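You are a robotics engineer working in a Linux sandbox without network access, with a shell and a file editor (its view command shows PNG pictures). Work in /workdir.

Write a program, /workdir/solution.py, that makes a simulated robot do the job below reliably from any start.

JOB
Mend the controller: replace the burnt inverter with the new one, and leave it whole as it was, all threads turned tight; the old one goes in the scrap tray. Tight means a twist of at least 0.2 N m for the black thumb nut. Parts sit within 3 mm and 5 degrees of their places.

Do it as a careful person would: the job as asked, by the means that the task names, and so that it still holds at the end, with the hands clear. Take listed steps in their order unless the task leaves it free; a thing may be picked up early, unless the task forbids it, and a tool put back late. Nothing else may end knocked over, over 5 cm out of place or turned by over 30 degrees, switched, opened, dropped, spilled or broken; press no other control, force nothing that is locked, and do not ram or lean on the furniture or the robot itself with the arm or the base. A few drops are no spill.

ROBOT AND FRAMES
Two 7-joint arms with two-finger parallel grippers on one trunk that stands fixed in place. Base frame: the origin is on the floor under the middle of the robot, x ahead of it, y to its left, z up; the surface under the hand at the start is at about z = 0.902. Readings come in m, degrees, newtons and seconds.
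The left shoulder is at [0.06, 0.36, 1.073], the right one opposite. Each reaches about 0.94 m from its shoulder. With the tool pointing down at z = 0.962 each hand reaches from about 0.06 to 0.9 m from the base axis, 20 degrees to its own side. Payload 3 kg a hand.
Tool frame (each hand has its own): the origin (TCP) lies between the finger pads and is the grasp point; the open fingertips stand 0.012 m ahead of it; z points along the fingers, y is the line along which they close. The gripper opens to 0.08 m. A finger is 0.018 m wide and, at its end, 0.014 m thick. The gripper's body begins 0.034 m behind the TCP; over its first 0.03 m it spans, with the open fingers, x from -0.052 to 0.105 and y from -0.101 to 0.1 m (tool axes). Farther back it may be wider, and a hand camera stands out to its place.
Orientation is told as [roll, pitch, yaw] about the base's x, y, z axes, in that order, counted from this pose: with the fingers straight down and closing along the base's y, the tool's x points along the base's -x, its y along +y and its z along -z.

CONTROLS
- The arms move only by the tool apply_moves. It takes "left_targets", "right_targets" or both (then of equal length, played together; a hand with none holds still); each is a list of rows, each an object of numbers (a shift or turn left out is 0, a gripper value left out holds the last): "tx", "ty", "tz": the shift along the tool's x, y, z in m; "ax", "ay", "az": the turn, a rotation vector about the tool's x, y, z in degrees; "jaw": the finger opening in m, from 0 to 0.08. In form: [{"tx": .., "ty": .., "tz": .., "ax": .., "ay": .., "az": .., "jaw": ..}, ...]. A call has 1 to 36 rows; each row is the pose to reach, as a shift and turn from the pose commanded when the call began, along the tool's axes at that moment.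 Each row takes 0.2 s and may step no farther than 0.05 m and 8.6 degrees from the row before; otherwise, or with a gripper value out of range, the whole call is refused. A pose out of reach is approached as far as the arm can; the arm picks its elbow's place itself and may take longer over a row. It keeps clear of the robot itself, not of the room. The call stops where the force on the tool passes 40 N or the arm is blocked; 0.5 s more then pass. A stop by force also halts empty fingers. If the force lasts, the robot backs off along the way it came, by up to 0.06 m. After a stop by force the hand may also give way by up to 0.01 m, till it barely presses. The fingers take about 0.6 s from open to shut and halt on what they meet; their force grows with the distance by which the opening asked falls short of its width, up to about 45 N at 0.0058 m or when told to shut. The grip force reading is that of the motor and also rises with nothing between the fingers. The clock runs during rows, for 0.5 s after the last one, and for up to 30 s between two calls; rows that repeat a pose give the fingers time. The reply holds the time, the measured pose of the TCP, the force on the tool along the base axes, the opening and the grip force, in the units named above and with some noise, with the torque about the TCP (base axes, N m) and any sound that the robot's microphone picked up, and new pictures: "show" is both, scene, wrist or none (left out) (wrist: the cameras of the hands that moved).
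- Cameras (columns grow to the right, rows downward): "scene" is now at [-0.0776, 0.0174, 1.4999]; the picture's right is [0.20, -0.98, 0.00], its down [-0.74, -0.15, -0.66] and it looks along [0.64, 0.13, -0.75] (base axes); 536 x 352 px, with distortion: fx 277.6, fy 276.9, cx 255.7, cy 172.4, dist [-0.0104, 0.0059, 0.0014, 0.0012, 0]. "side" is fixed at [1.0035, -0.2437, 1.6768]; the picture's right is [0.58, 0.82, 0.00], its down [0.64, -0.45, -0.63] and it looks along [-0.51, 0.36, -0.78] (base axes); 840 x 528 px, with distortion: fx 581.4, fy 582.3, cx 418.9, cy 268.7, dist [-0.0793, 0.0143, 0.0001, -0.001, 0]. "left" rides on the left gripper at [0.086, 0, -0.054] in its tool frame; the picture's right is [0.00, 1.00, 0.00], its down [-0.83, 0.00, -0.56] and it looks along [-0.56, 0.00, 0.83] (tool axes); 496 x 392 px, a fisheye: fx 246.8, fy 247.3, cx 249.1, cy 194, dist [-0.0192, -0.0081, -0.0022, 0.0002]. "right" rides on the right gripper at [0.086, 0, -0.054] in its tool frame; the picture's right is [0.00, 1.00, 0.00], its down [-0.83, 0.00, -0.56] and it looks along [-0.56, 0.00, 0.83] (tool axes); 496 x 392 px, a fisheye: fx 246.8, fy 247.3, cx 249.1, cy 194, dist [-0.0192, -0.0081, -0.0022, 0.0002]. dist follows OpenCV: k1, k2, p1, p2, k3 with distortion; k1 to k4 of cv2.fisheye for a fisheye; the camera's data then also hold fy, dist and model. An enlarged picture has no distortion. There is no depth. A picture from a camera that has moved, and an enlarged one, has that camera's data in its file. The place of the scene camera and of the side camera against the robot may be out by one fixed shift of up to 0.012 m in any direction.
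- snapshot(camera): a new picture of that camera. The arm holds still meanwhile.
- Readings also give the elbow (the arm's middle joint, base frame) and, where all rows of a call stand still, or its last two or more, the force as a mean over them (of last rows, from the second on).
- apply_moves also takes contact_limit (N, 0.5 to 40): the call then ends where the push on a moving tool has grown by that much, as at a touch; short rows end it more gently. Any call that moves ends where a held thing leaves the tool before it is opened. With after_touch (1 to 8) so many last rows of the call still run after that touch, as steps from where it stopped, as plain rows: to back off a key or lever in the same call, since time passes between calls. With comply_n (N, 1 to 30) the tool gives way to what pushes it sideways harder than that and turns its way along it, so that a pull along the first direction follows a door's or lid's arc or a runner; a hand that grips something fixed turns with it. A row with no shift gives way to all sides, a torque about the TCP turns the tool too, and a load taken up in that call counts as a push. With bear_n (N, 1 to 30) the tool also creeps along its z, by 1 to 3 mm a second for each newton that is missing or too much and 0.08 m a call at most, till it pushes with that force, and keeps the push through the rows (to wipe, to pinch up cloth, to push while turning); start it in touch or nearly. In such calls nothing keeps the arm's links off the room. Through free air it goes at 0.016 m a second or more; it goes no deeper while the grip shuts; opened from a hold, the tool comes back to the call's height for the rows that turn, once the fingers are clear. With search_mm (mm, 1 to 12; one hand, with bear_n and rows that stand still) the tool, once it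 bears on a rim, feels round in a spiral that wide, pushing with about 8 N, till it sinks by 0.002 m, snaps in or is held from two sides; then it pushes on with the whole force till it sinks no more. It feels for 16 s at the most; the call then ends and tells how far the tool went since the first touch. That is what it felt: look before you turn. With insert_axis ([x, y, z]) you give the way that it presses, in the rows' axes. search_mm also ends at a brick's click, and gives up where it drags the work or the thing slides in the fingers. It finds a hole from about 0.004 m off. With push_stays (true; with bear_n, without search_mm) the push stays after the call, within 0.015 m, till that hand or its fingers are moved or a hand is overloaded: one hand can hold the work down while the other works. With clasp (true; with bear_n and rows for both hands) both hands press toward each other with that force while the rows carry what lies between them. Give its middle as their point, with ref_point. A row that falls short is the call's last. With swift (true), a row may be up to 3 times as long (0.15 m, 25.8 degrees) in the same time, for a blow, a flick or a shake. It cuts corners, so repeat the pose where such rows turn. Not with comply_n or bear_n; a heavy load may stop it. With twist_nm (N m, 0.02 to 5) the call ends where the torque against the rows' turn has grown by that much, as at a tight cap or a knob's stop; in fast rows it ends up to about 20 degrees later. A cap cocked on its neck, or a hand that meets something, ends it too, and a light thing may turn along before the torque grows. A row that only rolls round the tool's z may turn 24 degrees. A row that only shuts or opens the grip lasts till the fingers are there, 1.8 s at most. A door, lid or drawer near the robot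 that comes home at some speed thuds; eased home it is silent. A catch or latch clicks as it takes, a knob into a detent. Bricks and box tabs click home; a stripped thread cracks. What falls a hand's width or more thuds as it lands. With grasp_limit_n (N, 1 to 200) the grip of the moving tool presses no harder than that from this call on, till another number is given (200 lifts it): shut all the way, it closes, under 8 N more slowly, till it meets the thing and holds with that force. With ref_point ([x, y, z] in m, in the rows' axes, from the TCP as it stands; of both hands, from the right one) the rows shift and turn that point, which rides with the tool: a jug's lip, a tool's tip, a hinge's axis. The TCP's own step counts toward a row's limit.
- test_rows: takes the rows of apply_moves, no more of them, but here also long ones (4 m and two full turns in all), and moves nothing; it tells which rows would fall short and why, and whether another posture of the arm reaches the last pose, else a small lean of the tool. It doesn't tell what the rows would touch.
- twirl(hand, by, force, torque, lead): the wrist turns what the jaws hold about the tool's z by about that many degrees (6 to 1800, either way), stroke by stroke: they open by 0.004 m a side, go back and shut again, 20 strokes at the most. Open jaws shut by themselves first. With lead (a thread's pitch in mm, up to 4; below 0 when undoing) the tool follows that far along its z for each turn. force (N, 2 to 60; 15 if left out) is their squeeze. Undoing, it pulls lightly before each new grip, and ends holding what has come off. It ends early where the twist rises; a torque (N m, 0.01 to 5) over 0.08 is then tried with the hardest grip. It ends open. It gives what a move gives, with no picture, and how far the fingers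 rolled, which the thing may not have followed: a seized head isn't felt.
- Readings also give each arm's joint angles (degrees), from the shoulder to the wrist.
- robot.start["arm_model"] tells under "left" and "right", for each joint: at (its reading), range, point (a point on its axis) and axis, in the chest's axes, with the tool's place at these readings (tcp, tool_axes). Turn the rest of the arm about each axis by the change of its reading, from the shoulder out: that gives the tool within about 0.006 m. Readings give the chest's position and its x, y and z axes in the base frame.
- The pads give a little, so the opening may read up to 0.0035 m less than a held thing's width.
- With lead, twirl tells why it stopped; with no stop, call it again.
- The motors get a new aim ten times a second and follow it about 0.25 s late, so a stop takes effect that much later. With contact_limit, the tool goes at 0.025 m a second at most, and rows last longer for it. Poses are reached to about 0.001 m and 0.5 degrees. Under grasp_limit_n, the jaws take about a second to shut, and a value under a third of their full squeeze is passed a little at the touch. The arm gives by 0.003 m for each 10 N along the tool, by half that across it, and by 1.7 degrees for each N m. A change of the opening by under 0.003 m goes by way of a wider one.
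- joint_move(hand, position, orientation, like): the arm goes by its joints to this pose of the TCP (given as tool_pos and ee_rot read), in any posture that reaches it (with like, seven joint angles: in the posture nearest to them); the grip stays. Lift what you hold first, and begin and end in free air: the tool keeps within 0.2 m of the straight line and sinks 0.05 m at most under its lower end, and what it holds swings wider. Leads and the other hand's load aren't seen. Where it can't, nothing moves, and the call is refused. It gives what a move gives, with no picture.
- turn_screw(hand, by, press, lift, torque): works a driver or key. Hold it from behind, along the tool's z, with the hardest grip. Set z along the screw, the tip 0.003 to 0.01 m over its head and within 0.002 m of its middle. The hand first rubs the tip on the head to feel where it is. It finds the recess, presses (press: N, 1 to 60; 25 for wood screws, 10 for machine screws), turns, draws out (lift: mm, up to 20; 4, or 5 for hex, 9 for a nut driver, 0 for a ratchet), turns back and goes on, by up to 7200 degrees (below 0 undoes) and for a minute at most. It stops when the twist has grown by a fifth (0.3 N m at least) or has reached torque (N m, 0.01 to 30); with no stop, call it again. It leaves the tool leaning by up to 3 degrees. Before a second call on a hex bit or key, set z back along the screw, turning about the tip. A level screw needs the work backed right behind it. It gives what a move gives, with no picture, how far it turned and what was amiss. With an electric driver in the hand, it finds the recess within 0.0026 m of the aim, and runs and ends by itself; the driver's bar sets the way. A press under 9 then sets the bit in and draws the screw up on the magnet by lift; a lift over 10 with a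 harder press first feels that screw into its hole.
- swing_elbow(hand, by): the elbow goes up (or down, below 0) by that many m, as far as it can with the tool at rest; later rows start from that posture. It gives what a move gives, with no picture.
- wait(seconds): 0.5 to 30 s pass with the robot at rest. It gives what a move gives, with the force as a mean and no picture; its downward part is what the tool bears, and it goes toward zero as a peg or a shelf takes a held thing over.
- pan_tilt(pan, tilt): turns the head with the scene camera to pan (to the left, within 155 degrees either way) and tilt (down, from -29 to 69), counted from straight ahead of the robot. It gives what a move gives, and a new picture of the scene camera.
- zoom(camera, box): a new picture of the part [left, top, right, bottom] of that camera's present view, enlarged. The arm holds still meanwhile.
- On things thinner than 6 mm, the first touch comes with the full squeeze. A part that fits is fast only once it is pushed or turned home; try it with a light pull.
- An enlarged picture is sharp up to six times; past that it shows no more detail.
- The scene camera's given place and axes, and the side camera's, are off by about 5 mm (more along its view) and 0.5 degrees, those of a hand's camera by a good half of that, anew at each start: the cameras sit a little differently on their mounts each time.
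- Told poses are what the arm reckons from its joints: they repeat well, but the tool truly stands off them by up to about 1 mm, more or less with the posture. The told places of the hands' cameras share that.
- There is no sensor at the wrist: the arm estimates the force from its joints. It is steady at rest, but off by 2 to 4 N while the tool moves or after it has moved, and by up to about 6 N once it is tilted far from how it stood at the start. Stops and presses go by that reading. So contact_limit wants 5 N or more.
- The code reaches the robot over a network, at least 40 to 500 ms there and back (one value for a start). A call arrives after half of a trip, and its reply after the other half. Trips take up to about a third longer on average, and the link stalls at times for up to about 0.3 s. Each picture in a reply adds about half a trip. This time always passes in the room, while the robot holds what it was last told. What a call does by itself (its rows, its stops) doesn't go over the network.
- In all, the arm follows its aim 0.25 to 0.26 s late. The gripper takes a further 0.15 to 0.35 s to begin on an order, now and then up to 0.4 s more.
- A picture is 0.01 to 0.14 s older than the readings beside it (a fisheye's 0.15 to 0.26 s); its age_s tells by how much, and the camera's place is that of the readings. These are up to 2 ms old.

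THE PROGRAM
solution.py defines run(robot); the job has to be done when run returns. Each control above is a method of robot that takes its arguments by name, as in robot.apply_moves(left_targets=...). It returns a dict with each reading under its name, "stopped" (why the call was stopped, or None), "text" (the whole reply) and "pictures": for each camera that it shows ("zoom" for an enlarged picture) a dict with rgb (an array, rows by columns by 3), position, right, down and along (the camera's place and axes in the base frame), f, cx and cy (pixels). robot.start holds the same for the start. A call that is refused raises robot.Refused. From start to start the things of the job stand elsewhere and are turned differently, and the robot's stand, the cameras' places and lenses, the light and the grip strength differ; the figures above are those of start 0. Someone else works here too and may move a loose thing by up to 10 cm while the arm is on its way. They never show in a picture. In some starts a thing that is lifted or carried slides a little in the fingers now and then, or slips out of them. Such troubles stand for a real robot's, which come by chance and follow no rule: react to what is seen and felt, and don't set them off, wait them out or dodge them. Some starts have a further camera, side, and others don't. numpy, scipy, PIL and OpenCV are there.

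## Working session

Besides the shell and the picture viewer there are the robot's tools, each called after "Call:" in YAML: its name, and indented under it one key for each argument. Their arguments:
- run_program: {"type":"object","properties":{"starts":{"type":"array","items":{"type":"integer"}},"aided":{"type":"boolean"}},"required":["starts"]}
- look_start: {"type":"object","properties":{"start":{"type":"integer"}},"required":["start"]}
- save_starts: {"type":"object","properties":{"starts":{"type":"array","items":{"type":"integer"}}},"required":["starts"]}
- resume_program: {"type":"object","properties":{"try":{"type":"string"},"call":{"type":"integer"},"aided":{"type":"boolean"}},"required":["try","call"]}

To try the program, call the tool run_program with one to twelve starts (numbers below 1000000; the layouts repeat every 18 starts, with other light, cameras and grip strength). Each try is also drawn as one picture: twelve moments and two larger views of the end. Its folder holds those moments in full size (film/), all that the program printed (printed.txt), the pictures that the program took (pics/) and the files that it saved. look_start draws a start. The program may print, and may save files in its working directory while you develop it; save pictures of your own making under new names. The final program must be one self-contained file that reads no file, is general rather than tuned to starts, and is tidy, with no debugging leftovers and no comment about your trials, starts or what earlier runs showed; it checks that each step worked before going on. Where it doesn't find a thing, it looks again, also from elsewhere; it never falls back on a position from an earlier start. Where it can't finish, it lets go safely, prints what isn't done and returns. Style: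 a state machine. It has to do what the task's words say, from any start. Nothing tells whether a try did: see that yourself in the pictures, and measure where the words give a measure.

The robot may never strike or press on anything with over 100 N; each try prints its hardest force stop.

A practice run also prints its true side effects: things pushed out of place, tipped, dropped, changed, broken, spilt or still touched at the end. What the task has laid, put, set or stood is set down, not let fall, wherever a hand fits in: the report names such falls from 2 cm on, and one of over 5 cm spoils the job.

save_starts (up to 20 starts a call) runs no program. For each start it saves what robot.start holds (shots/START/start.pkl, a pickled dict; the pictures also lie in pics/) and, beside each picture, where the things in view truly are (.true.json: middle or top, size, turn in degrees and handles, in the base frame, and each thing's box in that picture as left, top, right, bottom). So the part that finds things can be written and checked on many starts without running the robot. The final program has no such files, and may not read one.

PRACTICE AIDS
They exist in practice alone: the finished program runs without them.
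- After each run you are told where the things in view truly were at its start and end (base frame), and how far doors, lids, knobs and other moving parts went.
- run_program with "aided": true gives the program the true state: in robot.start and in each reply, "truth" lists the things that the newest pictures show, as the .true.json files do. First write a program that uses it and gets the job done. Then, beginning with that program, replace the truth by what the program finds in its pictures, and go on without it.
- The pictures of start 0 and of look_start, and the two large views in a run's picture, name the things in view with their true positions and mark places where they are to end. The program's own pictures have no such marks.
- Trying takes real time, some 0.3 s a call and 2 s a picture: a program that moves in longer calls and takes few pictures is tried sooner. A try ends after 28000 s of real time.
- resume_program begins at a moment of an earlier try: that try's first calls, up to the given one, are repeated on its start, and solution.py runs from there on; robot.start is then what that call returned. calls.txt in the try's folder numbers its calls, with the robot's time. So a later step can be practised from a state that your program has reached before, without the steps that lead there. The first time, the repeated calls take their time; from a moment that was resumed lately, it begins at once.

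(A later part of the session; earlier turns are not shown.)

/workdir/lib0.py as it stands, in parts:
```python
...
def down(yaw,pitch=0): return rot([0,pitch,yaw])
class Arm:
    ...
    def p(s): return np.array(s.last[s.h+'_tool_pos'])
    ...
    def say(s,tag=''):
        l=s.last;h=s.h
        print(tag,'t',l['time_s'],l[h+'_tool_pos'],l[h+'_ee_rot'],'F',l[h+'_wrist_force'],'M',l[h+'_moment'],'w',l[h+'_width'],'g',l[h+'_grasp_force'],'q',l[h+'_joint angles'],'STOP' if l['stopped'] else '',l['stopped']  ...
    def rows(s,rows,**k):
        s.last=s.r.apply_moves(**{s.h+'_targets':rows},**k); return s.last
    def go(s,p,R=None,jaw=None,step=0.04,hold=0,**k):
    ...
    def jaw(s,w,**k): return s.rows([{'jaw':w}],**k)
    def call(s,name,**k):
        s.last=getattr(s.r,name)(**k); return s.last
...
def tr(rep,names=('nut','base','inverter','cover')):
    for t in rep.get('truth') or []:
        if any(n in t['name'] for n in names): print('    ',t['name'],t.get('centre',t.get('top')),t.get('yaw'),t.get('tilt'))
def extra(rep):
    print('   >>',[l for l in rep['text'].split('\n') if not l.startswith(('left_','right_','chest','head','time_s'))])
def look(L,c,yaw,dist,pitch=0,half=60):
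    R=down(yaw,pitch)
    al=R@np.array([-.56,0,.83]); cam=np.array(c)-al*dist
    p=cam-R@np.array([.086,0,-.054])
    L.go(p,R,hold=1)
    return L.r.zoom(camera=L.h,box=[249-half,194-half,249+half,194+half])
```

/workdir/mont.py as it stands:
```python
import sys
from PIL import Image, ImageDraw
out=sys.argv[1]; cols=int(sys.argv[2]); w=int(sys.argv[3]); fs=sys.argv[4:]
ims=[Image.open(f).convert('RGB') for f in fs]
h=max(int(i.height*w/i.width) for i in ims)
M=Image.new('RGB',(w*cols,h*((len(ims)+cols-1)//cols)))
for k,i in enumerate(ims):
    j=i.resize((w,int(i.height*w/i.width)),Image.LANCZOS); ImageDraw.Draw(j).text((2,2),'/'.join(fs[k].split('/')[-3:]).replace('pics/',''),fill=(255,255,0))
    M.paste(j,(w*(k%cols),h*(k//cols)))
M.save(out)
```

Call:
resume_program:
  try: "runs/003_start0"
  call: 10
  aided: true

```text
start 0: the program ran to its end; ended at 319 s after 47 calls; force stops 0; side effects: mc nut1 is still touched; picture: runs/004_start0/film.png
truly, at the start (base frame, m): motor controller base middle [0.6, 0.05, 0.95], turned -98.0 degrees; inverter middle [0.696, 0.091, 0.923], turned -119.0 degrees; blue controller cover middle [0.6, 0.05, 0.953], turned -98.0 degrees; black thumb nut middle [0.608, 0.11, 0.987], turned -98.0 degrees; black thumb nut middle [0.592, -0.009, 0.987], turned -98.0 degrees; scrap top [0.707, -0.143, 0.906], turned 160.0 degrees; spares holder middle [0.7, 0.19, 0.909], turned -90.0 degrees; scrap tray middle [0.707, -0.143, 0.919], turned 160.0 degrees; parts scale middle [0.698, -0.45, 0.911], turned -90.0 degrees; parts scale tare button middle [0.612, -0.505, 0.921], slid to -0.0 (shut 0.0, open 0.002); safety goggles middle [0.898, 0.15, 0.939], turned -70.0 degrees
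truly, at the end (base frame, m): motor controller base middle [0.599, 0.05, 0.95], turned -98.0 degrees; inverter middle [0.696, 0.091, 0.923], turned -119.0 degrees; blue controller cover middle [0.599, 0.05, 0.953], turned -98.0 degrees; black thumb nut middle [0.53, 0.25, 0.909], turned 68.0 degrees; black thumb nut middle [0.528, 0.199, 1.021], turned -22.0 degrees; scrap top [0.707, -0.143, 0.906], turned 160.0 degrees; spares holder middle [0.7, 0.19, 0.909], turned -90.0 degrees; safety goggles middle [0.898, 0.15, 0.939], turned -70.0 degrees; scrap tray middle [0.707, -0.143, 0.919], turned 160.0 degrees; parts scale middle [0.698, -0.45, 0.911], turned -90.0 degrees; parts scale tare button middle [0.612, -0.505, 0.921], slid to -0.0 (shut 0.0, open 0.002); left rework bench drawer middle [0.696, -0.071, 0.778], slid to 0.0 (shut 0.0, open 0.415)
truly, parts that move: parts scale tare button slides from 0 (shut) to 2 (open) mm: -0 at the start, -0 to -0 on the way, -0 at the end; left rework bench drawer slides from 0 (shut) to 415 (open) mm: 0 at the start, 0 to 0 on the way, 0 at the end
.9, -9.3, 55.8, -131.3]  
turned t 295.4 [0.592, -0.0094, 1.0011] [-2.2, -1.7, 68.0] F [0.5, -1.4, -0.3] M [0.24, 0.04, -0.08] w 0.024 g 11.7 q [48.2, 20.4, -14.4, 102.6, 3.5, 55.8, 100.8]  
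   >> ["left joints allow a turn about the tool's z of: [320.0, -20.0]"]
back t 298.5 [0.5925, -0.009, 1.0015] [-0.2, 3.0, -172.6] F [-0.9, 0.2, 0.4] M [-0.05, -0.22, -0.13] w 0.036 g 0.1 q [19.8, 20.5, 17.1, 102.7, -9.8, 55.9, -131.4]  
shut t 300.3 [0.592, -0.009, 1.0015] [-0.2, 3.2, -172.7] F [-0.7, 0.5, 0.5] M [-0.01, -0.25, -0.13] w 0.0253 g 12.6 q [19.9, 20.4, 17.1, 103.1, -10.0, 55.5, -131.3]  
turned t 302.9 [0.5917, -0.009, 1.002] [-2.9, -2.0, 68.0] F [-0.3, -0.6, -0.1] M [-0.06, -0.06, -0.03] w 0.024 g 12.3 q [45.4, 19.8, -11.2, 103.2, 1.5, 54.9, 102.0]  
   >> ["left joints allow a turn about the tool's z of: [320.0, -20.0]"]
pull t 304.3 [0.5915, -0.009, 1.002] [-2.9, -1.9, 67.4] F [-1.6, -0.5, -0.1] M [-0.09, -0.2, 0.0] w 0.024 g 12.5 q [45.3, 19.7, -11.0, 103.4, 1.5, 54.8, 101.5] STOP stopped in row 4 (left hand): the force on the tool changed by as much as was asked; the commanded pose now lies on the row's line, as far along as the tool got
back t 308.3 [0.592, -0.0091, 1.0029] [0.0, 3.4, -173.3] F [-1.9, 0.5, 1.2] M [-0.01, -0.03, -0.08] w 0.036 g 0.1 q [15.4, 20.8, 22.2, 103.1, -12.2, 55.6, -130.6]  
shut t 310.1 [0.592, -0.0088, 1.0028] [0.0, 3.5, -172.6] F [0.9, -0.3, 1.5] M [0.01, -0.08, -0.13] w 0.0253 g 13.2 q [15.5, 20.7, 22.0, 103.2, -12.2, 55.6, -129.8]  
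turned t 312.7 [0.5911, -0.0083, 1.0038] [-3.3, -1.8, 67.5] F [-1.1, 0.9, -0.3] M [-0.01, -0.1, -0.2] w 0.024 g 13.6 q [41.6, 19.1, -6.9, 103.9, -0.3, 54.3, 102.7]  
   >> ["left joints allow a turn about the tool's z of: [340.0, -20.0]"]
pull t 314.3 [0.5911, -0.0082, 1.0082] [-3.3, -1.8, 67.0] F [-1.1, 0.8, -0.6] M [-0.03, -0.22, -0.26] w 0.024 g 13.3 q [41.5, 18.8, -6.8, 103.6, -0.4, 54.8, 102.2]  
real 119.06947660446167
up t 315.9 [0.5909, -0.0086, 1.0479] [-3.3, -1.9, 67.0] F [-0.8, -0.1, -0.8] M [-0.09, -0.15, -0.12] w 0.024 g 13.2 q [41.5, 16.6, -6.8, 100.8, -0.6, 59.9, 102.3]  
 t 318.5 [0.5291, 0.1997, 1.0299] [-0.5, 0.1, 0.2] F [-0.9, 0.9, 0.0] M [-0.06, -0.15, -0.14] w 0.024 g 13.1 q [29.5, -6.2, -10.6, 132.1, -0.8, 53.9, 19.6]  
     motor controller base [0.599, 0.05, 0.95] -98.0 0
     inverter [0.696, 0.091, 0.923] -119.0 0
     blue controller cover [0.599, 0.05, 0.953] -98.0 0
     black thumb nut [0.53, 0.25, 0.909] 68.0 0
     black thumb nut [0.528, 0.199, 1.021] -22.0 3
```

```bash
cd /workdir; ls runs; cut -c1-200 runs/004*/printed.txt
```

```text
002_start0
002_start17
003_start0
004_start0
up t 219.1 [0.608, 0.1108, 1.0479] [-1.6, -1.1, 73.0] F [-1.2, 0.7, -0.5] M [-0.1, -0.19, -0.07] w 0.0235 g 43.4 q [22.3, 9.6, 2.6, 110.0, -2.0, 59.0, 98.9]  
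 t 222.1 [0.5296, 0.2493, 1.0299] [0.0, -0.1, 0.0] F [-1.2, 0.1, -0.5] M [0.0, -0.31, -0.09] w 0.0235 g 42.8 q [15.6, -8.4, -2.3, 134.7, -0.4, 53.6, 13.6]  
     black thumb nut [0.529, 0.249, 1.022] 68.0 3
     black thumb nut [0.593, -0.009, 0.987] -98.0 0
 t 223.7 [0.5295, 0.2503, 0.9299] [0.0, -0.1, 0.1] F [-1.4, 1.0, -0.5] M [0.07, -0.18, -0.05] w 0.0235 g 43.3 q [15.3, 1.5, -2.1, 140.1, 0.0, 38.3, 13.3]  
set t 225.5 [0.5299, 0.2501, 0.9172] [0.0, 0.0, 0.1] F [-1.2, 0.9, -0.3] M [0.07, -0.14, 0.04] w 0.0235 g 43.2 q [15.3, 3.2, -2.1, 140.4, 0.1, 36.4, 13.2] STOP stopped in row 6 (left hand): the force 
 t 233.4 [0.5934, -0.009, 1.0462] [0.0, 0.1, -170.1] F [-0.6, 0.8, -0.7] M [-0.05, -0.11, -0.11] w 0.0455 g 0.1 q [22.9, 19.0, 13.5, 97.3, -4.9, 64.2, -132.4]  
   >> ["left joints allow a turn about the tool's z of: [80.0, -260.0]"]
 t 235.0 [0.5925, -0.0097, 0.9949] [0.0, 0.0, -170.0] F [-0.2, 0.3, -0.5] M [-0.08, -0.16, -0.11] w 0.0455 g 0.0 q [22.8, 21.8, 13.4, 101.0, -5.8, 57.9, -131.6]  
   >> ["left joints allow a turn about the tool's z of: [80.0, -260.0]"]
real 23.183743476867676
shut t 238.3 [0.5924, -0.0085, 0.995] [0.3, 0.5, -170.2] F [0.0, 0.6, -0.6] M [-0.02, 0.0, 0.02] w 0.0245 g 13.2 q [22.7, 21.4, 13.4, 101.8, -5.9, 57.0, -131.7]  
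turned t 240.9 [0.5921, -0.0081, 0.996] [-0.5, 0.0, 70.6] F [-0.9, 2.8, 0.3] M [0.01, -0.04, -0.15] w 0.0238 g 12.5 q [50.8, 21.7, -18.1, 101.7, 7.7, 57.3, 100.4]  
   >> ["left joints allow a turn about the tool's z of: [320.0, -20.0]"]
back t 244.2 [0.5923, -0.0087, 0.9961] [0.1, 0.5, -170.5] F [-0.4, 0.3, 0.5] M [0.0, -0.11, -0.23] w 0.0357 g 0.0 q [21.9, 21.5, 14.4, 101.5, -6.5, 57.4, -131.6]  
     motor controller base [0.6, 0.051, 0.95] -98.0 0
     black thumb nut [0.53, 0.25, 0.909] 68.0 0
     black thumb nut [0.592, -0.009, 0.988] 137.0 0
shut t 246.1 [0.5921, -0.0083, 0.9957] [0.4, 0.8, -170.3] F [0.0, 0.0, 0.5] M [0.02, -0.29, -0.23] w 0.0253 g 12.5 q [21.9, 21.2, 14.4, 102.1, -6.5, 56.6, -131.4]  
turned t 248.9 [0.5916, -0.0089, 0.9967] [-1.1, -0.4, 69.6] F [-0.8, 0.0, 0.3] M [0.06, -0.03, -0.18] w 0.025 g 12.0 q [50.1, 21.3, -17.1, 102.2, 6.6, 56.6, 100.2]  
   >> ["left joints allow a turn about the tool's z of: [320.0, -20.0]"]
back t 252.2 [0.5919, -0.0091, 0.9968] [0.3, 1.0, -170.9] F [-0.7, 0.2, 0.5] M [0.05, -0.06, -0.15] w 0.036 g 0.0 q [21.1, 21.2, 15.3, 102.1, -7.2, 56.7, -131.6]  
shut t 254.0 [0.592, -0.0088, 0.9967] [0.3, 1.5, -171.2] F [-0.6, 0.3, 0.3] M [0.01, -0.08, -0.07] w 0.0255 g 12.4 q [21.2, 21.0, 15.2, 102.5, -7.5, 56.1, -131.6]  
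turned t 256.6 [0.5919, -0.0087, 0.9975] [-1.0, -0.9, 69.6] F [-1.2, -0.1, 0.8] M [0.14, 0.18, -0.07] w 0.0255 g 12.6 q [49.4, 21.3, -16.1, 101.9, 5.6, 56.9, 100.9]  
   >> ["left joints allow a turn about the tool's z of: [320.0, -20.0]"]
back t 259.6 [0.5914, -0.0096, 0.9966] [0.0, 1.3, -171.8] F [-1.0, 0.1, 0.3] M [-0.04, -0.18, -0.08] w 0.0365 g 0.1 q [20.8, 21.3, 15.9, 102.0, -7.9, 56.7, -131.9]  
shut t 261.6 [0.5917, -0.0088, 0.9974] [-0.3, 2.2, -171.7] F [0.1, -1.3, 0.3] M [0.07, -0.1, -0.1] w 0.0238 g 12.1 q [21.0, 20.9, 15.7, 102.5, -8.8, 56.2, -131.2]  
turned t 264.4 [0.5916, -0.009, 0.9979] [-1.4, -1.4, 68.5] F [-0.8, -0.4, 0.5] M [-0.01, -0.15, -0.16] w 0.0238 g 12.7 q [48.8, 21.0, -15.3, 102.2, 4.5, 56.5, 100.6]  
   >> ["left joints allow a turn about the tool's z of: [320.0, -20.0]"]
back t 267.7 [0.5921, -0.0087, 0.9984] [-0.3, 1.9, -172.1] F [-1.2, 0.7, -0.6] M [-0.07, -0.15, -0.1] w 0.0357 g 0.1 q [20.6, 21.1, 16.2, 102.2, -8.7, 56.6, -131.7]  
     motor controller base [0.6, 0.05, 0.95] -98.0 0
     black thumb nut [0.53, 0.25, 0.909] 68.0 0
     black thumb nut [0.592, -0.009, 0.99] 136.0 0
shut t 269.8 [0.5922, -0.0085, 0.9984] [-0.3, 2.1, -171.8] F [-1.2, 0.7, -0.2] M [0.09, -0.13, -0.08] w 0.0253 g 13.0 q [20.7, 21.0, 16.1, 102.2, -8.9, 56.6, -131.3]  
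turned t 272.4 [0.5918, -0.0087, 0.9989] [-1.5, -1.3, 68.4] F [0.4, -1.3, 0.1] M [0.1, 0.09, 0.08] w 0.0238 g 13.2 q [48.7, 20.9, -15.1, 102.3, 4.4, 56.4, 100.5]  
   >> ["left joints allow a turn about the tool's z of: [320.0, -20.0]"]
back t 275.4 [0.5917, -0.0083, 0.9993] [-0.6, 2.4, -172.4] F [-0.9, -0.7, 0.8] M [0.05, -0.11, -0.07] w 0.0357 g 0.1 q [20.9, 20.8, 15.9, 102.4, -9.2, 56.6, -131.6]  
shut t 277.2 [0.5919, -0.0088, 0.999] [-0.6, 2.8, -172.0] F [-0.8, -0.8, 0.8] M [0.06, -0.16, -0.1] w 0.0253 g 12.5 q [21.1, 20.7, 15.8, 102.5, -9.5, 56.2, -130.9]  
turned t 279.9 [0.5917, -0.0092, 0.9993] [-1.8, -2.0, 68.4] F [-0.6, -0.6, 0.3] M [0.05, -0.16, -0.2] w 0.024 g 11.3 q [49.1, 20.9, -15.4, 102.3, 3.8, 56.3, 101.1]  
   >> ["left joints allow a turn about the tool's z of: [320.0, -20.0]"]
back t 283.1 [0.5915, -0.0094, 1.0004] [-0.3, 2.8, -172.5] F [-0.7, -0.6, 0.2] M [0.03, -0.06, -0.18] w 0.0357 g 0.0 q [20.6, 20.6, 16.3, 102.7, -9.4, 56.0, -131.5]  
shut t 284.9 [0.5918, -0.0089, 1.0002] [-0.3, 2.7, -172.3] F [-0.3, -0.4, 0.2] M [-0.09, -0.06, -0.14] w 0.0255 g 12.1 q [20.6, 20.6, 16.3, 102.7, -9.4, 56.1, -131.3]  
turned t 287.5 [0.592, -0.009, 1.0004] [-2.1, -1.8, 68.3] F [-0.5, -0.8, -0.2] M [0.16, -0.08, -0.13] w 0.024 g 13.4 q [48.6, 20.5, -14.8, 102.6, 3.5, 55.9, 101.1]  
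   >> ["left joints allow a turn about the tool's z of: [320.0, -20.0]"]
back t 290.9 [0.5913, -0.0092, 1.0006] [-0.5, 2.8, -172.5] F [-0.7, 0.6, 0.9] M [-0.15, -0.14, -0.1] w 0.036 g 0.1 q [20.6, 20.6, 16.4, 102.6, -9.6, 56.2, -131.4]  
     motor controller base [0.6, 0.05, 0.95] -97.0 0
     black thumb nut [0.53, 0.25, 0.909] 68.0 0
     black thumb nut [0.592, -0.009, 0.993] 90.0 0
shut t 292.8 [0.5914, -0.0089, 1.0009] [-0.1, 2.8, -172.2] F [-0.6, 0.6, 1.3] M [-0.01, -0.08, -0.04] w 0.0253 g 12.6 q [20.5, 20.4, 16.4, 102.9, -9.3, 55.8, -131.3]  
turned t 295.4 [0.592, -0.0094, 1.0011] [-2.2, -1.7, 68.0] F [0.5, -1.4, -0.3] M [0.24, 0.04, -0.08] w 0.024 g 11.7 q [48.2, 20.4, -14.4, 102.6, 3.5, 55.8, 100.8]  
   >> ["left joints allow a turn about the tool's z of: [320.0, -20.0]"]
back t 298.5 [0.5925, -0.009, 1.0015] [-0.2, 3.0, -172.6] F [-0.9, 0.2, 0.4] M [-0.05, -0.22, -0.13] w 0.036 g 0.1 q [19.8, 20.5, 17.1, 102.7, -9.8, 55.9, -131.4]  
shut t 300.3 [0.592, -0.009, 1.0015] [-0.2, 3.2, -172.7] F [-0.7, 0.5, 0.5] M [-0.01, -0.25, -0.13] w 0.0253 g 12.6 q [19.9, 20.4, 17.1, 103.1, -10.0, 55.5, -131.3]  
turned t 302.9 [0.5917, -0.009, 1.002] [-2.9, -2.0, 68.0] F [-0.3, -0.6, -0.1] M [-0.06, -0.06, -0.03] w 0.024 g 12.3 q [45.4, 19.8, -11.2, 103.2, 1.5, 54.9, 102.0]  
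   >> ["left joints allow a turn about the tool's z of: [320.0, -20.0]"]
pull t 304.3 [0.5915, -0.009, 1.002] [-2.9, -1.9, 67.4] F [-1.6, -0.5, -0.1] M [-0.09, -0.2, 0.0] w 0.024 g 12.5 q [45.3, 19.7, -11.0, 103.4, 1.5, 54.8, 101.5] STOP stopped in row 4 (left hand): the f
back t 308.3 [0.592, -0.0091, 1.0029] [0.0, 3.4, -173.3] F [-1.9, 0.5, 1.2] M [-0.01, -0.03, -0.08] w 0.036 g 0.1 q [15.4, 20.8, 22.2, 103.1, -12.2, 55.6, -130.6]  
shut t 310.1 [0.592, -0.0088, 1.0028] [0.0, 3.5, -172.6] F [0.9, -0.3, 1.5] M [0.01, -0.08, -0.13] w 0.0253 g 13.2 q [15.5, 20.7, 22.0, 103.2, -12.2, 55.6, -129.8]  
turned t 312.7 [0.5911, -0.0083, 1.0038] [-3.3, -1.8, 67.5] F [-1.1, 0.9, -0.3] M [-0.01, -0.1, -0.2] w 0.024 g 13.6 q [41.6, 19.1, -6.9, 103.9, -0.3, 54.3, 102.7]  
   >> ["left joints allow a turn about the tool's z of: [340.0, -20.0]"]
pull t 314.3 [0.5911, -0.0082, 1.0082] [-3.3, -1.8, 67.0] F [-1.1, 0.8, -0.6] M [-0.03, -0.22, -0.26] w 0.024 g 13.3 q [41.5, 18.8, -6.8, 103.6, -0.4, 54.8, 102.2]  
real 119.06947660446167
up t 315.9 [0.5909, -0.0086, 1.0479] [-3.3, -1.9, 67.0] F [-0.8, -0.1, -0.8] M [-0.09, -0.15, -0.12] w 0.024 g 13.2 q [41.5, 16.6, -6.8, 100.8, -0.6, 59.9, 102.3]  
 t 318.5 [0.5291, 0.1997, 1.0299] [-0.5, 0.1, 0.2] F [-0.9, 0.9, 0.0] M [-0.06, -0.15, -0.14] w 0.024 g 13.1 q [29.5, -6.2, -10.6, 132.1, -0.8, 53.9, 19.6]  
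     motor controller base [0.599, 0.05, 0.95] -98.0 0
     inverter [0.696, 0.091, 0.923] -119.0 0
     blue controller cover [0.599, 0.05, 0.953] -98.0 0
     black thumb nut [0.53, 0.25, 0.909] 68.0 0
     black thumb nut [0.528, 0.199, 1.021] -22.0 3
```

```bash
cd /workdir; cat lib0.py > solution.py; cat >> solution.py <<'E'
def run(robot):
    L=Arm(robot,'left')
    L.go([.53,.2,.93],down(90),hold=1)
    L.go([.53,.2,.912],down(90),contact_limit=6,step=.003); L.say('set')
    L.jaw(.045); L.go(L.p+[0,0,.13]);
    c=np.array([0.599,0.05,.98])
    L.go(c+[0,0,.06],down(-98),jaw=.08,hold=1)
    look(L,c,-98,.2,half=100); look(L,c,-8,.2,half=110); look(L,[.608,.11,.99],-8,.15,half=42)
    L.go(c+[0,0,.06],down(-98),jaw=.08,hold=1)
    L.go(c+[0,0,-.006],down(-98),step=.015,hold=1); L.say()
    L.jaw(0,grasp_limit_n=25); L.say('shut')
    L.go(L.p+[0,0,.1],step=.01,contact_limit=10,hold=2,show='wrist'); L.say('up'); tr(L.last)
    L.go([.57,-.2,L.p[2]],down(-90)); L.say()
    L.go([.57,-.2,.97],down(-90))
    L.go([.57,-.2,.94],down(-90),contact_limit=6,step=.004);L.say('set')
    L.jaw(.08); L.go(L.p+[0,0,.13])
    c=[.599,.05,.94]
    for yaw in (-98,-8,82):
        z=look(L,c,yaw,.22,half=100)
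    print(z['truth'])
E
```

```text
(no output)
```

Call:
resume_program:
  try: "runs/004_start0"
  call: 47
  aided: true

```text
start 0: the program crashed; ended at 302 s after 2 calls; force stops 1, the hardest at 40 N; side effects: mc cover is still touched; mc nut1 is still touched; picture: runs/005_start0/film.png
truly, at the start (base frame, m): motor controller base middle [0.6, 0.05, 0.95], turned -98.0 degrees; inverter middle [0.696, 0.091, 0.923], turned -119.0 degrees; blue controller cover middle [0.6, 0.05, 0.953], turned -98.0 degrees; black thumb nut middle [0.608, 0.11, 0.987], turned -98.0 degrees; black thumb nut middle [0.592, -0.009, 0.987], turned -98.0 degrees; scrap top [0.707, -0.143, 0.906], turned 160.0 degrees; spares holder middle [0.7, 0.19, 0.909], turned -90.0 degrees; scrap tray middle [0.707, -0.143, 0.919], turned 160.0 degrees; parts scale middle [0.698, -0.45, 0.911], turned -90.0 degrees; parts scale tare button middle [0.612, -0.505, 0.921], slid to -0.0 (shut 0.0, open 0.002); safety goggles middle [0.898, 0.15, 0.939], turned -70.0 degrees
truly, at the end (base frame, m): motor controller base middle [0.594, 0.097, 0.95], turned -102.0 degrees; inverter middle [0.696, 0.091, 0.923], turned -119.0 degrees; blue controller cover middle [0.595, 0.097, 0.953], turned -102.0 degrees; black thumb nut middle [0.53, 0.25, 0.909], turned 68.0 degrees; black thumb nut middle [0.582, 0.038, 0.993], turned -90.0 degrees; scrap top [0.707, -0.143, 0.906], turned 160.0 degrees; spares holder middle [0.7, 0.19, 0.909], turned -90.0 degrees; scrap tray middle [0.707, -0.143, 0.919], turned 160.0 degrees; left rework bench drawer middle [0.696, -0.071, 0.778], slid to 0.0 (shut 0.0, open 0.415); safety goggles middle [0.898, 0.15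, 0.939], turned -70.0 degrees; parts scale middle [0.698, -0.45, 0.911], turned -90.0 degrees; pliers middle [0.942, -0.105, 0.91], turned -60.0 degrees; parts scale tare button middle [0.612, -0.505, 0.921], slid to -0.0 (shut 0.0, open 0.002)
truly, parts that move: parts scale tare button slides from 0 (shut) to 2 (open) mm: -0 at the start, -0 to -0 on the way, -0 at the end; left rework bench drawer slides from 0 (shut) to 415 (open) mm: 0 at the start, 0 to 0 on the way, 0 at the end
Traceback (most recent call last):
  File "solution.py", line 48, in run
    L.go([.53,.2,.912],down(90),contact_limit=6,step=.003); L.say('set')
    ~~~~^^^^^^^^^^^^^^^^^^^^^^^^^^^^^^^^^^^^^^^^^^^^^^^^^^
  File "solution.py", line 28, in go
    return s.rows(rows,**k)
           ~~~~~~^^^^^^^^^^
  File "solution.py", line 18, in rows
    s.last=s.r.apply_moves(**{s.h+'_targets':rows},**k); return s.last
           ~~~~~~~~~~~~~~~^^^^^^^^^^^^^^^^^^^^^^^^^^^^^
Refused: the rows must be a list of 1 to 36 entries
```

```bash
cd /workdir; tail -3 runs/004*/calls.txt; ls runs runs/005*/pics
```

```text
55 315.9 s apply_moves
56 318.5 s apply_moves
57 318.6 s zoom
runs:
002_start0
002_start17
003_start0
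004_start0
005_start0ls: cannot access 'runs/005*/pics': No such file or directory
```

Call:
resume_program:
  try: "runs/004_start0"
  call: 57
  aided: true

```text
start 0: the program ran to its end; ended at 368 s after 26 calls; force stops 0; side effects: none; picture: runs/006_start0/film.png
truly, at the start (base frame, m): motor controller base middle [0.6, 0.05, 0.95], turned -98.0 degrees; inverter middle [0.696, 0.091, 0.923], turned -119.0 degrees; blue controller cover middle [0.6, 0.05, 0.953], turned -98.0 degrees; black thumb nut middle [0.608, 0.11, 0.987], turned -98.0 degrees; black thumb nut middle [0.592, -0.009, 0.987], turned -98.0 degrees; scrap top [0.707, -0.143, 0.906], turned 160.0 degrees; spares holder middle [0.7, 0.19, 0.909], turned -90.0 degrees; scrap tray middle [0.707, -0.143, 0.919], turned 160.0 degrees; parts scale middle [0.698, -0.45, 0.911], turned -90.0 degrees; parts scale tare button middle [0.612, -0.505, 0.921], slid to -0.0 (shut 0.0, open 0.002); safety goggles middle [0.898, 0.15, 0.939], turned -70.0 degrees
truly, at the end (base frame, m): motor controller base middle [0.599, 0.05, 0.95], turned -98.0 degrees; inverter middle [0.602, 0.07, 0.949], turned -98.0 degrees; inverter middle [0.696, 0.091, 0.923], turned -119.0 degrees; blue controller cover middle [0.57, -0.2, 0.929], turned -90.0 degrees; black thumb nut middle [0.53, 0.25, 0.909], turned 68.0 degrees; black thumb nut middle [0.53, 0.199, 0.909], turned 68.0 degrees; burnt inverter middle [0.597, 0.03, 0.949], turned -98.0 degrees; scrap top [0.707, -0.143, 0.906], turned 160.0 degrees; scrap tray middle [0.707, -0.143, 0.919], turned 160.0 degrees; spares holder middle [0.7, 0.19, 0.909], turned -90.0 degrees; left rework bench drawer middle [0.696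, -0.071, 0.778], slid to 0.0 (shut 0.0, open 0.415); safety goggles middle [0.898, 0.15, 0.939], turned -70.0 degrees; parts scale middle [0.698, -0.45, 0.911], turned -90.0 degrees; pliers middle [0.942, -0.105, 0.91], turned -60.0 degrees; parts scale tare button middle [0.612, -0.505, 0.921], slid to -0.0 (shut 0.0, open 0.002)
truly, parts that move: parts scale tare button slides from 0 (shut) to 2 (open) mm: -0 at the start, -0 to -0 on the way, -0 at the end; left rework bench drawer slides from 0 (shut) to 415 (open) mm: 0 at the start, 0 to 0 on the way, 0 at the end
.3, 0.3] M [-0.08, -0.16, 0.01] w 0.058 g 21.7 q [-95.2, -74.3, 100.7, 62.9, 70.9, 88.1, -66.1] STOP stopped in row 7 (left hand): the force on the tool changed by as much as was asked; the commanded pose now lies on the row's line, as far along as the tool got
[{'name': 'motor controller base', 'centre': [0.599, 0.05, 0.95], 'size': [0.17, 0.084, 0.096], 'yaw': -98.0, 'tilt': 0, 'foot_top_z': [0.902, 0.998]}, {'name': 'inverter', 'centre': [0.602, 0.07, 0.949], 'size': [0.016, 0.038, 0.042], 'yaw': -98.0, 'tilt': 0, 'foot_top_z': [0.928, 0.97]}, {'name': 'inverter', 'centre': [0.696, 0.091, 0.923], 'size': [0.016, 0.038, 0.042], 'yaw': -119.0, 'tilt': 0, 'foot_top_z': [0.902, 0.944]}, {'name': 'blue controller cover', 'centre': [0.57, -0.2, 0.929], 'size': [0.154, 0.058, 0.054], 'yaw': -90.0, 'tilt': 0, 'foot_top_z': [0.902, 0.956]}, {'name': 'black thumb nut', 'centre': [0.53, 0.25, 0.909], 'size': [0.026, 0.026, 0.014], 'yaw': 68.0, 'tilt': 0, 'foot_top_z': [0.902, 0.916]}, {'name': 'black thumb nut', 'centre': [0.53, 0.199, 0.909], 'size': [0.026, 0.026, 0.014], 'yaw': 68.0, 'tilt': 0, 'foot_top_z': [0.902, 0.916]}, {'name': 'burnt inverter', 'centre': [0.597, 0.03, 0.949], 'size': [0.016, 0.038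, 0.042], 'yaw': -98.0, 'tilt': 0, 'foot_top_z': [0.928, 0.97]}, {'name': 'scrap', 'top': [0.707, -0.143, 0.906], 'size': [0.124, 0.104], 'yaw': 160.0}, {'name': 'scrap tray', 'centre': [0.707, -0.143, 0.919], 'size': [0.13, 0.11, 0.035], 'yaw': 160.0, 'tilt': 0, 'foot_top_z': [0.902, 0.937]}, {'name': 'spares holder', 'centre': [0.7, 0.19, 0.909], 'size': [0.06, 0.07, 0.014], 'yaw': -90.0, 'tilt': 0, 'foot_top_z': [0.902, 0.916]}, {'name': 'left rework bench drawer', 'centre': [0.696, -0.071, 0.778], 'handles': [[0.514, -0.071, 0.798]], 'moves': 'slides', 'axis': [-1.0, 0.0, 0.0], 'now': 0.0, 'shut_open': [0.0, 0.415]}, {'name': 'safety goggles', 'centre': [0.898, 0.15, 0.939], 'size': [0.164, 0.159, 0.076], 'yaw': -70.0, 'tilt': 1, 'foot_top_z': [0.901, 0.978]}, {'name': 'parts scale', 'centre': [0.698, -0.45, 0.911], 'size': [0.17, 0.22, 0.018], 'yaw': -90.0, 'tilt': 0, 'foot_top_z': [0.902, 0.92]}, {'name': 'pliers', 'centre': [0.942, -0.105, 0.91], 'size': [0.173, 0.04, 0.016], 'yaw': -60.0, 'tilt': 1, 'foot_top_z': [0.9, 0.919], 'handles': [[0.928, -0.066, 0.909]]}, {'name': 'parts scale tare button', 'centre': [0.612, -0.505, 0.921], 'handles': [[0.612, -0.505, 0.923]], 'moves': 'slides', 'axis': [0.0, 0.0, -1.0], 'now': -0.0, 'shut_open': [0.0, 0.002]}]
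```

```bash
cd /workdir; tail -1 runs/006*/calls.txt; cut -c1-220 runs/006*/printed.txt; python mont.py v/a.png 4 496 runs/006_start0/pics/*.png
```

```text
83 368.1 s zoom
set t 324.0 [0.5302, 0.2004, 0.9171] [-0.2, -0.1, 90.2] F [-1.4, 0.1, 0.1] M [0.0, -0.28, 0.08] w 0.0238 g 12.4 q [26.9, 5.2, -8.0, 137.8, 0.9, 36.9, 108.4] STOP stopped in row 7 (left hand): the force on the tool change
 t 343.9 [0.5991, 0.0498, 0.9732] [0.0, 0.2, -98.1] F [0.3, -0.9, 1.5] M [0.13, -0.11, 0.04] w 0.0798 g 0.0 q [-85.6, -65.1, 92.8, 103.7, 66.1, 81.7, -105.0]  
shut t 346.1 [0.5992, 0.0497, 0.9734] [0.0, 0.2, -98.1] F [0.9, -0.9, 1.5] M [0.05, 0.0, 0.05] w 0.058 g 22.4 q [-85.7, -65.1, 92.8, 103.7, 66.1, 81.8, -105.0]  
up t 351.1 [0.5992, 0.0502, 1.073] [0.0, 0.2, -98.1] F [-1.8, -0.5, -3.1] M [0.01, -0.43, 0.01] w 0.058 g 22.0 q [-86.0, -60.2, 85.4, 97.1, 59.7, 90.4, -102.5]  
     motor controller base [0.599, 0.05, 0.95] -98.0 0
     inverter [0.602, 0.07, 0.949] -98.0 0
     inverter [0.696, 0.091, 0.923] -119.0 0
     blue controller cover [0.599, 0.05, 1.053] -98.0 0
     black thumb nut [0.53, 0.25, 0.909] 68.0 0
     black thumb nut [0.53, 0.199, 0.909] 68.0 0
     burnt inverter [0.597, 0.03, 0.949] -98.0 0
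 t 353.2 [0.5707, -0.2005, 1.0737] [0.0, -0.1, -89.8] F [-0.1, -0.7, -1.1] M [0.07, -0.14, -0.2] w 0.058 g 22.0 q [-102.5, -66.3, 99.2, 48.6, 66.3, 98.9, -60.8]  
set t 356.5 [0.5697, -0.2004, 0.9493] [0.0, 0.3, -89.9] F [0.2, 0.3, 0.3] M [-0.08, -0.16, 0.01] w 0.058 g 21.7 q [-95.2, -74.3, 100.7, 62.9, 70.9, 88.1, -66.1] STOP stopped in row 7 (left hand): the force on the tool ch
[{'name': 'motor controller base', 'centre': [0.599, 0.05, 0.95], 'size': [0.17, 0.084, 0.096], 'yaw': -98.0, 'tilt': 0, 'foot_top_z': [0.902, 0.998]}, {'name': 'inverter', 'centre': [0.602, 0.07, 0.949], 'size': [0.016,
```

View /workdir/v/a.png

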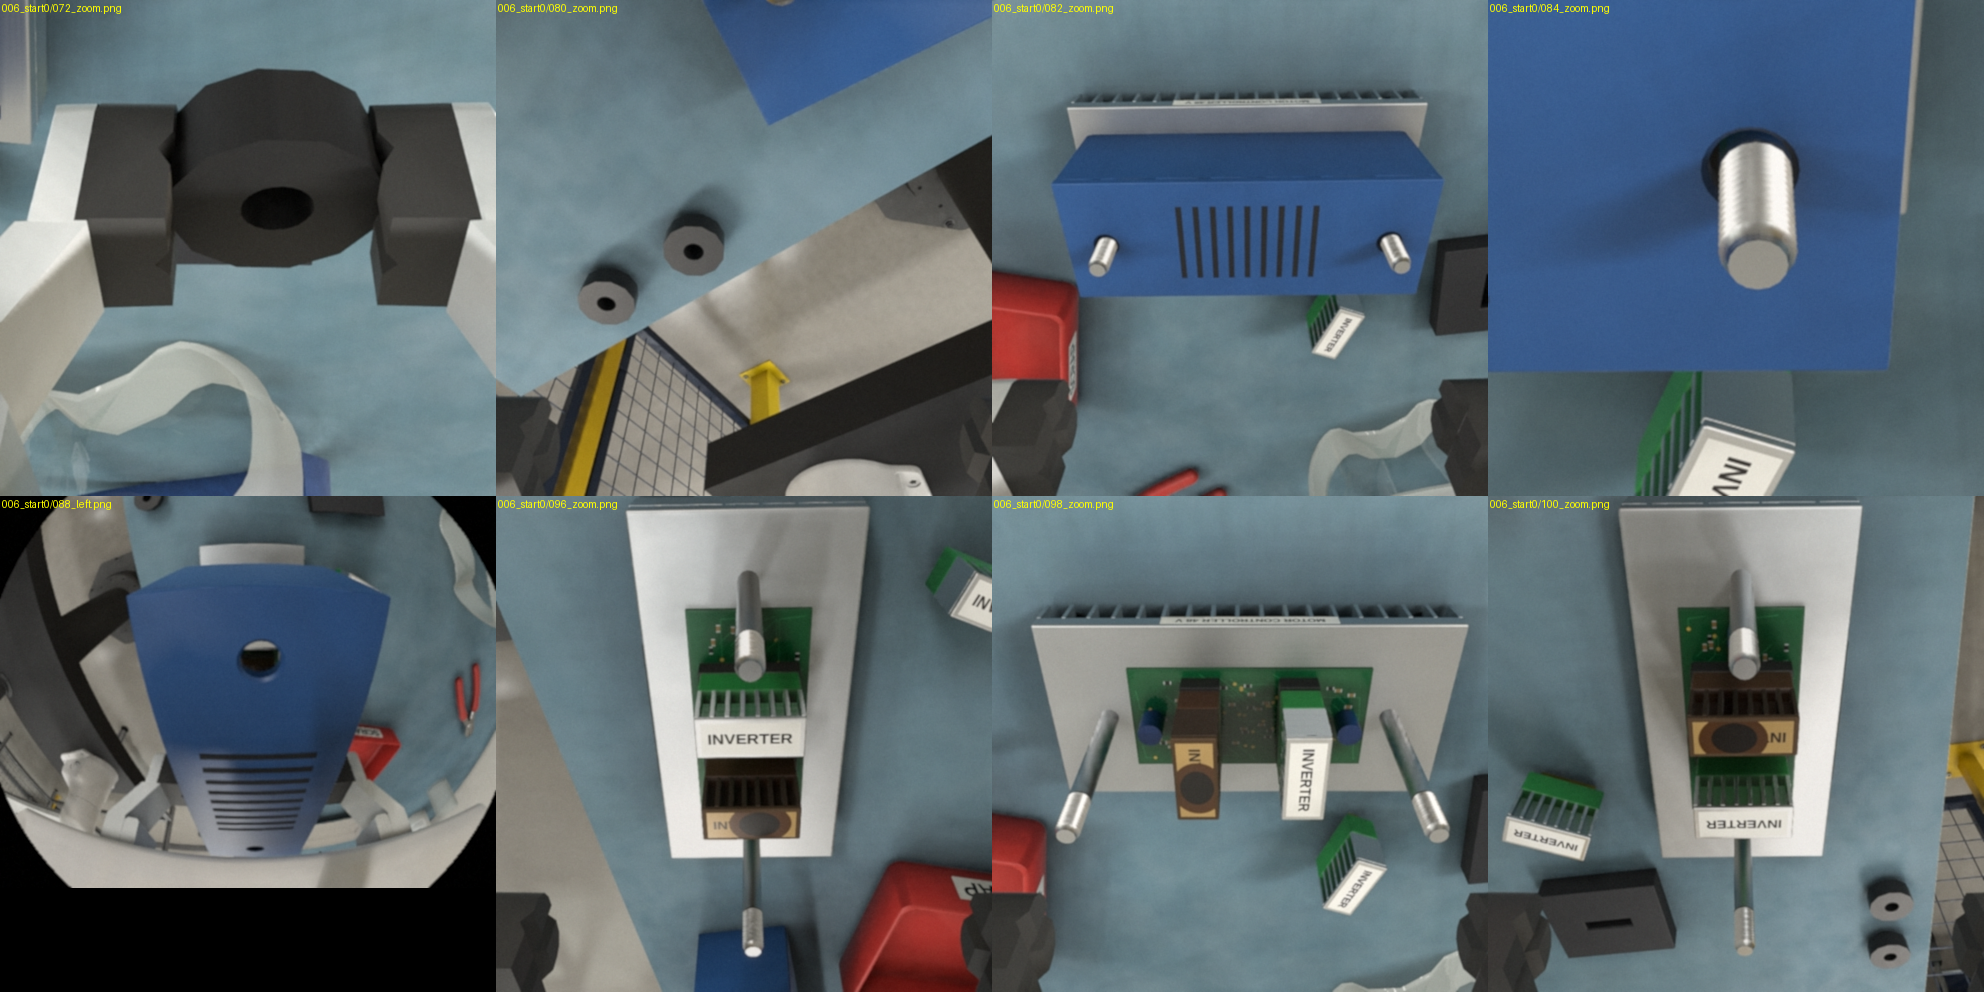

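```bash
cd /workdir; sed -i "s/'STOP' if l\['stopped'\] else '',l\['stopped'\] or '')/(l['stopped'] or '')[:90])/" lib0.py; cat lib0.py > solution.py; cat >> solution.py <<'E'
def run(robot):
    L=Arm(robot,'left')
    L.go([.58,.1,1.15],down(0))
    L.call('joint_move',hand='left',position=[.58,.1,1.15],orientation=[0,0,0],like=[14,5,12,105,0,70,26]); L.say('jm'); extra(L.last)
    c=np.array([0.5965,0.030,.97])
    L.go(c+[0,0,.06],down(-8),jaw=.055,hold=1)
    L.go(c+[0,0,.0],down(-8),step=.015,hold=1); L.say()
    L.jaw(0,grasp_limit_n=200); L.say('shut')
    robot.zoom(camera='left',box=[169,190,329,350])
    for i in range(8):
        L.rows([{'tz':-.002}]*3); print(L.p,L.last['left_wrist_force'],L.last['stopped']); extra(L.last)
    L.go(L.p+[0,0,.08],step=.02,hold=1); L.say('up')
    z=robot.zoom(camera='left',box=[169,190,329,350]); tr(z,['base','inv'])
    L.go([.707,-.143,1.05],down(-20)); L.go([.707,-.143,.965],down(-20))
    L.go([.707,-.143,.94],down(-20),contact_limit=5,step=.003); L.say('set')
    L.jaw(.055);L.go(L.p+[0,0,.1])
    c=[.5965,.03,.94]
    for yaw,pitch in ((-8,20),(-98,25),(-188,10)):
        z=look(L,c,yaw,.17,pitch=pitch,half=45)
    tr(z,['base','inv'])
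    print(robot.test_rows(left_targets=[{'tx':.4}]))
E
```

```text
(no output)
```

Call:
resume_program:
  try: "runs/006_start0"
  call: 83
  aided: true

```text
start 0: the program crashed; ended at 394 s after 19 calls; force stops 1, the hardest at 56 N; side effects: none; picture: runs/007_start0/film.png
truly, at the start (base frame, m): motor controller base middle [0.6, 0.05, 0.95], turned -98.0 degrees; inverter middle [0.696, 0.091, 0.923], turned -119.0 degrees; blue controller cover middle [0.6, 0.05, 0.953], turned -98.0 degrees; black thumb nut middle [0.608, 0.11, 0.987], turned -98.0 degrees; black thumb nut middle [0.592, -0.009, 0.987], turned -98.0 degrees; scrap top [0.707, -0.143, 0.906], turned 160.0 degrees; spares holder middle [0.7, 0.19, 0.909], turned -90.0 degrees; scrap tray middle [0.707, -0.143, 0.919], turned 160.0 degrees; parts scale middle [0.698, -0.45, 0.911], turned -90.0 degrees; parts scale tare button middle [0.612, -0.505, 0.921], slid to -0.0 (shut 0.0, open 0.002); safety goggles middle [0.898, 0.15, 0.939], turned -70.0 degrees
truly, at the end (base frame, m): motor controller base middle [0.599, 0.05, 0.95], turned -98.0 degrees; inverter middle [0.602, 0.07, 0.949], turned -98.0 degrees; inverter middle [0.696, 0.091, 0.923], turned -119.0 degrees; blue controller cover middle [0.57, -0.2, 0.929], turned -90.0 degrees; black thumb nut middle [0.53, 0.25, 0.909], turned 68.0 degrees; black thumb nut middle [0.53, 0.199, 0.909], turned 68.0 degrees; burnt inverter middle [0.597, 0.03, 0.949], turned -98.0 degrees; scrap top [0.707, -0.143, 0.906], turned 160.0 degrees; scrap tray middle [0.707, -0.143, 0.919], turned 160.0 degrees; left rework bench drawer middle [0.696, -0.071, 0.778], slid to 0.0 (shut 0.0, open 0.415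); pliers middle [0.942, -0.105, 0.91], turned -60.0 degrees; safety goggles middle [0.898, 0.15, 0.939], turned -70.0 degrees; spares holder middle [0.7, 0.19, 0.909], turned -90.0 degrees; parts scale middle [0.698, -0.45, 0.911], turned -90.0 degrees; parts scale tare button middle [0.612, -0.505, 0.921], slid to -0.0 (shut 0.0, open 0.002); plastic beaker middle [0.998, -0.36, 0.942], turned 0.0 degrees
truly, parts that move: parts scale tare button slides from 0 (shut) to 2 (open) mm: -0 at the start, -0 to -0 on the way, -0 at the end; left rework bench drawer slides from 0 (shut) to 415 (open) mm: 0 at the start, 0 to 0 on the way, 0 at the end
, 18.0, 23.4, 106.1, -7.1, 55.8, 27.7] 
[0.5972 0.0296 1.0104] [-1.3, 0.6, 0.2] None
   >> ["left joints allow a turn about the tool's z of: [260.0, -90.0]", 'stops so far: 1, the hardest at 56 N']
[0.5972 0.0295 1.0124] [-1.2, 0.9, -0.2] None
   >> ["left joints allow a turn about the tool's z of: [260.0, -90.0]", 'stops so far: 1, the hardest at 56 N']
[0.5972 0.0296 1.0143] [-0.6, 0.6, -0.2] None
   >> ["left joints allow a turn about the tool's z of: [260.0, -90.0]", 'stops so far: 1, the hardest at 56 N']
[0.5974 0.0295 1.0165] [-0.2, 0.8, -0.4] None
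   >> ["left joints allow a turn about the tool's z of: [260.0, -90.0]", 'stops so far: 1, the hardest at 56 N']
[0.5974 0.0296 1.0183] [-0.9, 0.6, -0.4] None
   >> ["left joints allow a turn about the tool's z of: [260.0, -90.0]", 'stops so far: 1, the hardest at 56 N']
[0.5973 0.0295 1.0203] [-1.0, 0.6, 0.0] None
   >> ["left joints allow a turn about the tool's z of: [260.0, -90.0]", 'stops so far: 1, the hardest at 56 N']
[0.5973 0.0296 1.0222] [-1.1, 0.6, 0.1] None
   >> ["left joints allow a turn about the tool's z of: [260.0, -90.0]", 'stops so far: 1, the hardest at 56 N']
[0.5971 0.0297 1.0247] [-1.0, 0.3, -0.4] None
   >> ["left joints allow a turn about the tool's z of: [260.0, -90.0]", 'stops so far: 1, the hardest at 56 N']
up t 391.1 [0.5971, 0.0298, 1.1048] [-1.7, -1.0, -8.4] F [-1.2, -0.9, -0.3] M [0.08, -0.19, -0.03] w 0.0 g 33.3 q [9.7, 13.3, 23.9, 97.9, -4.5, 68.3, 26.1] 
     motor controller base [0.599, 0.05, 0.95] -98.0 0
     inverter [0.696, 0.091, 0.923] -119.0 0
Traceback (most recent call last):
  File "solution.py", line 59, in run
    L.go([.707,-.143,.94],down(-20),contact_limit=5,step=.003); L.say('set')
    ~~~~^^^^^^^^^^^^^^^^^^^^^^^^^^^^^^^^^^^^^^^^^^^^^^^^^^^^^^
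  File "solution.py", line 28, in go
    return s.rows(rows,**k)
           ~~~~~~^^^^^^^^^^
  File "solution.py", line 18, in rows
    s.last=s.r.apply_moves(**{s.h+'_targets':rows},**k); return s.last
           ~~~~~~~~~~~~~~~^^^^^^^^^^^^^^^^^^^^^^^^^^^^^
Refused: the rows must be a list of 1 to 36 entries
```

```bash
cd /workdir; tail -1 runs/007*/calls.txt; cut -c1-200 runs/007*/printed.txt | grep -v "joints allow" | head -18; python mont.py v/a.png 3 496 $(ls runs/007_start0/pics/*.png | tail -5)
```

```text
101 393.9 s apply_moves
jm t 374.6 [0.5807, 0.0999, 1.1496] [0.1, -0.1, -0.1] F [-1.3, 0.4, -0.4] M [0.13, -0.16, -0.24] w 0.08 g 0.1 q [5.4, 3.8, 21.8, 102.5, -1.6, 73.9, 27.6] 
   >> []
 t 377.8 [0.5968, 0.0293, 1.0091] [-2.3, -1.0, -8.5] F [-3.7, 1.3, 3.2] M [0.05, -0.08, -0.11] w 0.0568 g 0.0 q [9.7, 17.9, 23.5, 106.3, -6.5, 55.6, 27.2] stopped in row 5 (left hand): the force on th
shut t 379.4 [0.5974, 0.0297, 1.0086] [-1.7, -1.0, -8.4] F [-1.5, 0.8, 0.4] M [0.08, -0.34, -0.11] w 0.0 g 33.2 q [9.9, 18.0, 23.4, 106.1, -7.1, 55.8, 27.7] 
[0.5972 0.0296 1.0104] [-1.3, 0.6, 0.2] None
[0.5972 0.0295 1.0124] [-1.2, 0.9, -0.2] None
[0.5972 0.0296 1.0143] [-0.6, 0.6, -0.2] None
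[0.5974 0.0295 1.0165] [-0.2, 0.8, -0.4] None
[0.5974 0.0296 1.0183] [-0.9, 0.6, -0.4] None
[0.5973 0.0295 1.0203] [-1.0, 0.6, 0.0] None
[0.5973 0.0296 1.0222] [-1.1, 0.6, 0.1] None
[0.5971 0.0297 1.0247] [-1.0, 0.3, -0.4] None
up t 391.1 [0.5971, 0.0298, 1.1048] [-1.7, -1.0, -8.4] F [-1.2, -0.9, -0.3] M [0.08, -0.19, -0.03] w 0.0 g 33.3 q [9.7, 13.3, 23.9, 97.9, -4.5, 68.3, 26.1] 
     motor controller base [0.599, 0.05, 0.95] -98.0 0
     inverter [0.696, 0.091, 0.923] -119.0 0
Traceback (most recent call last):
```

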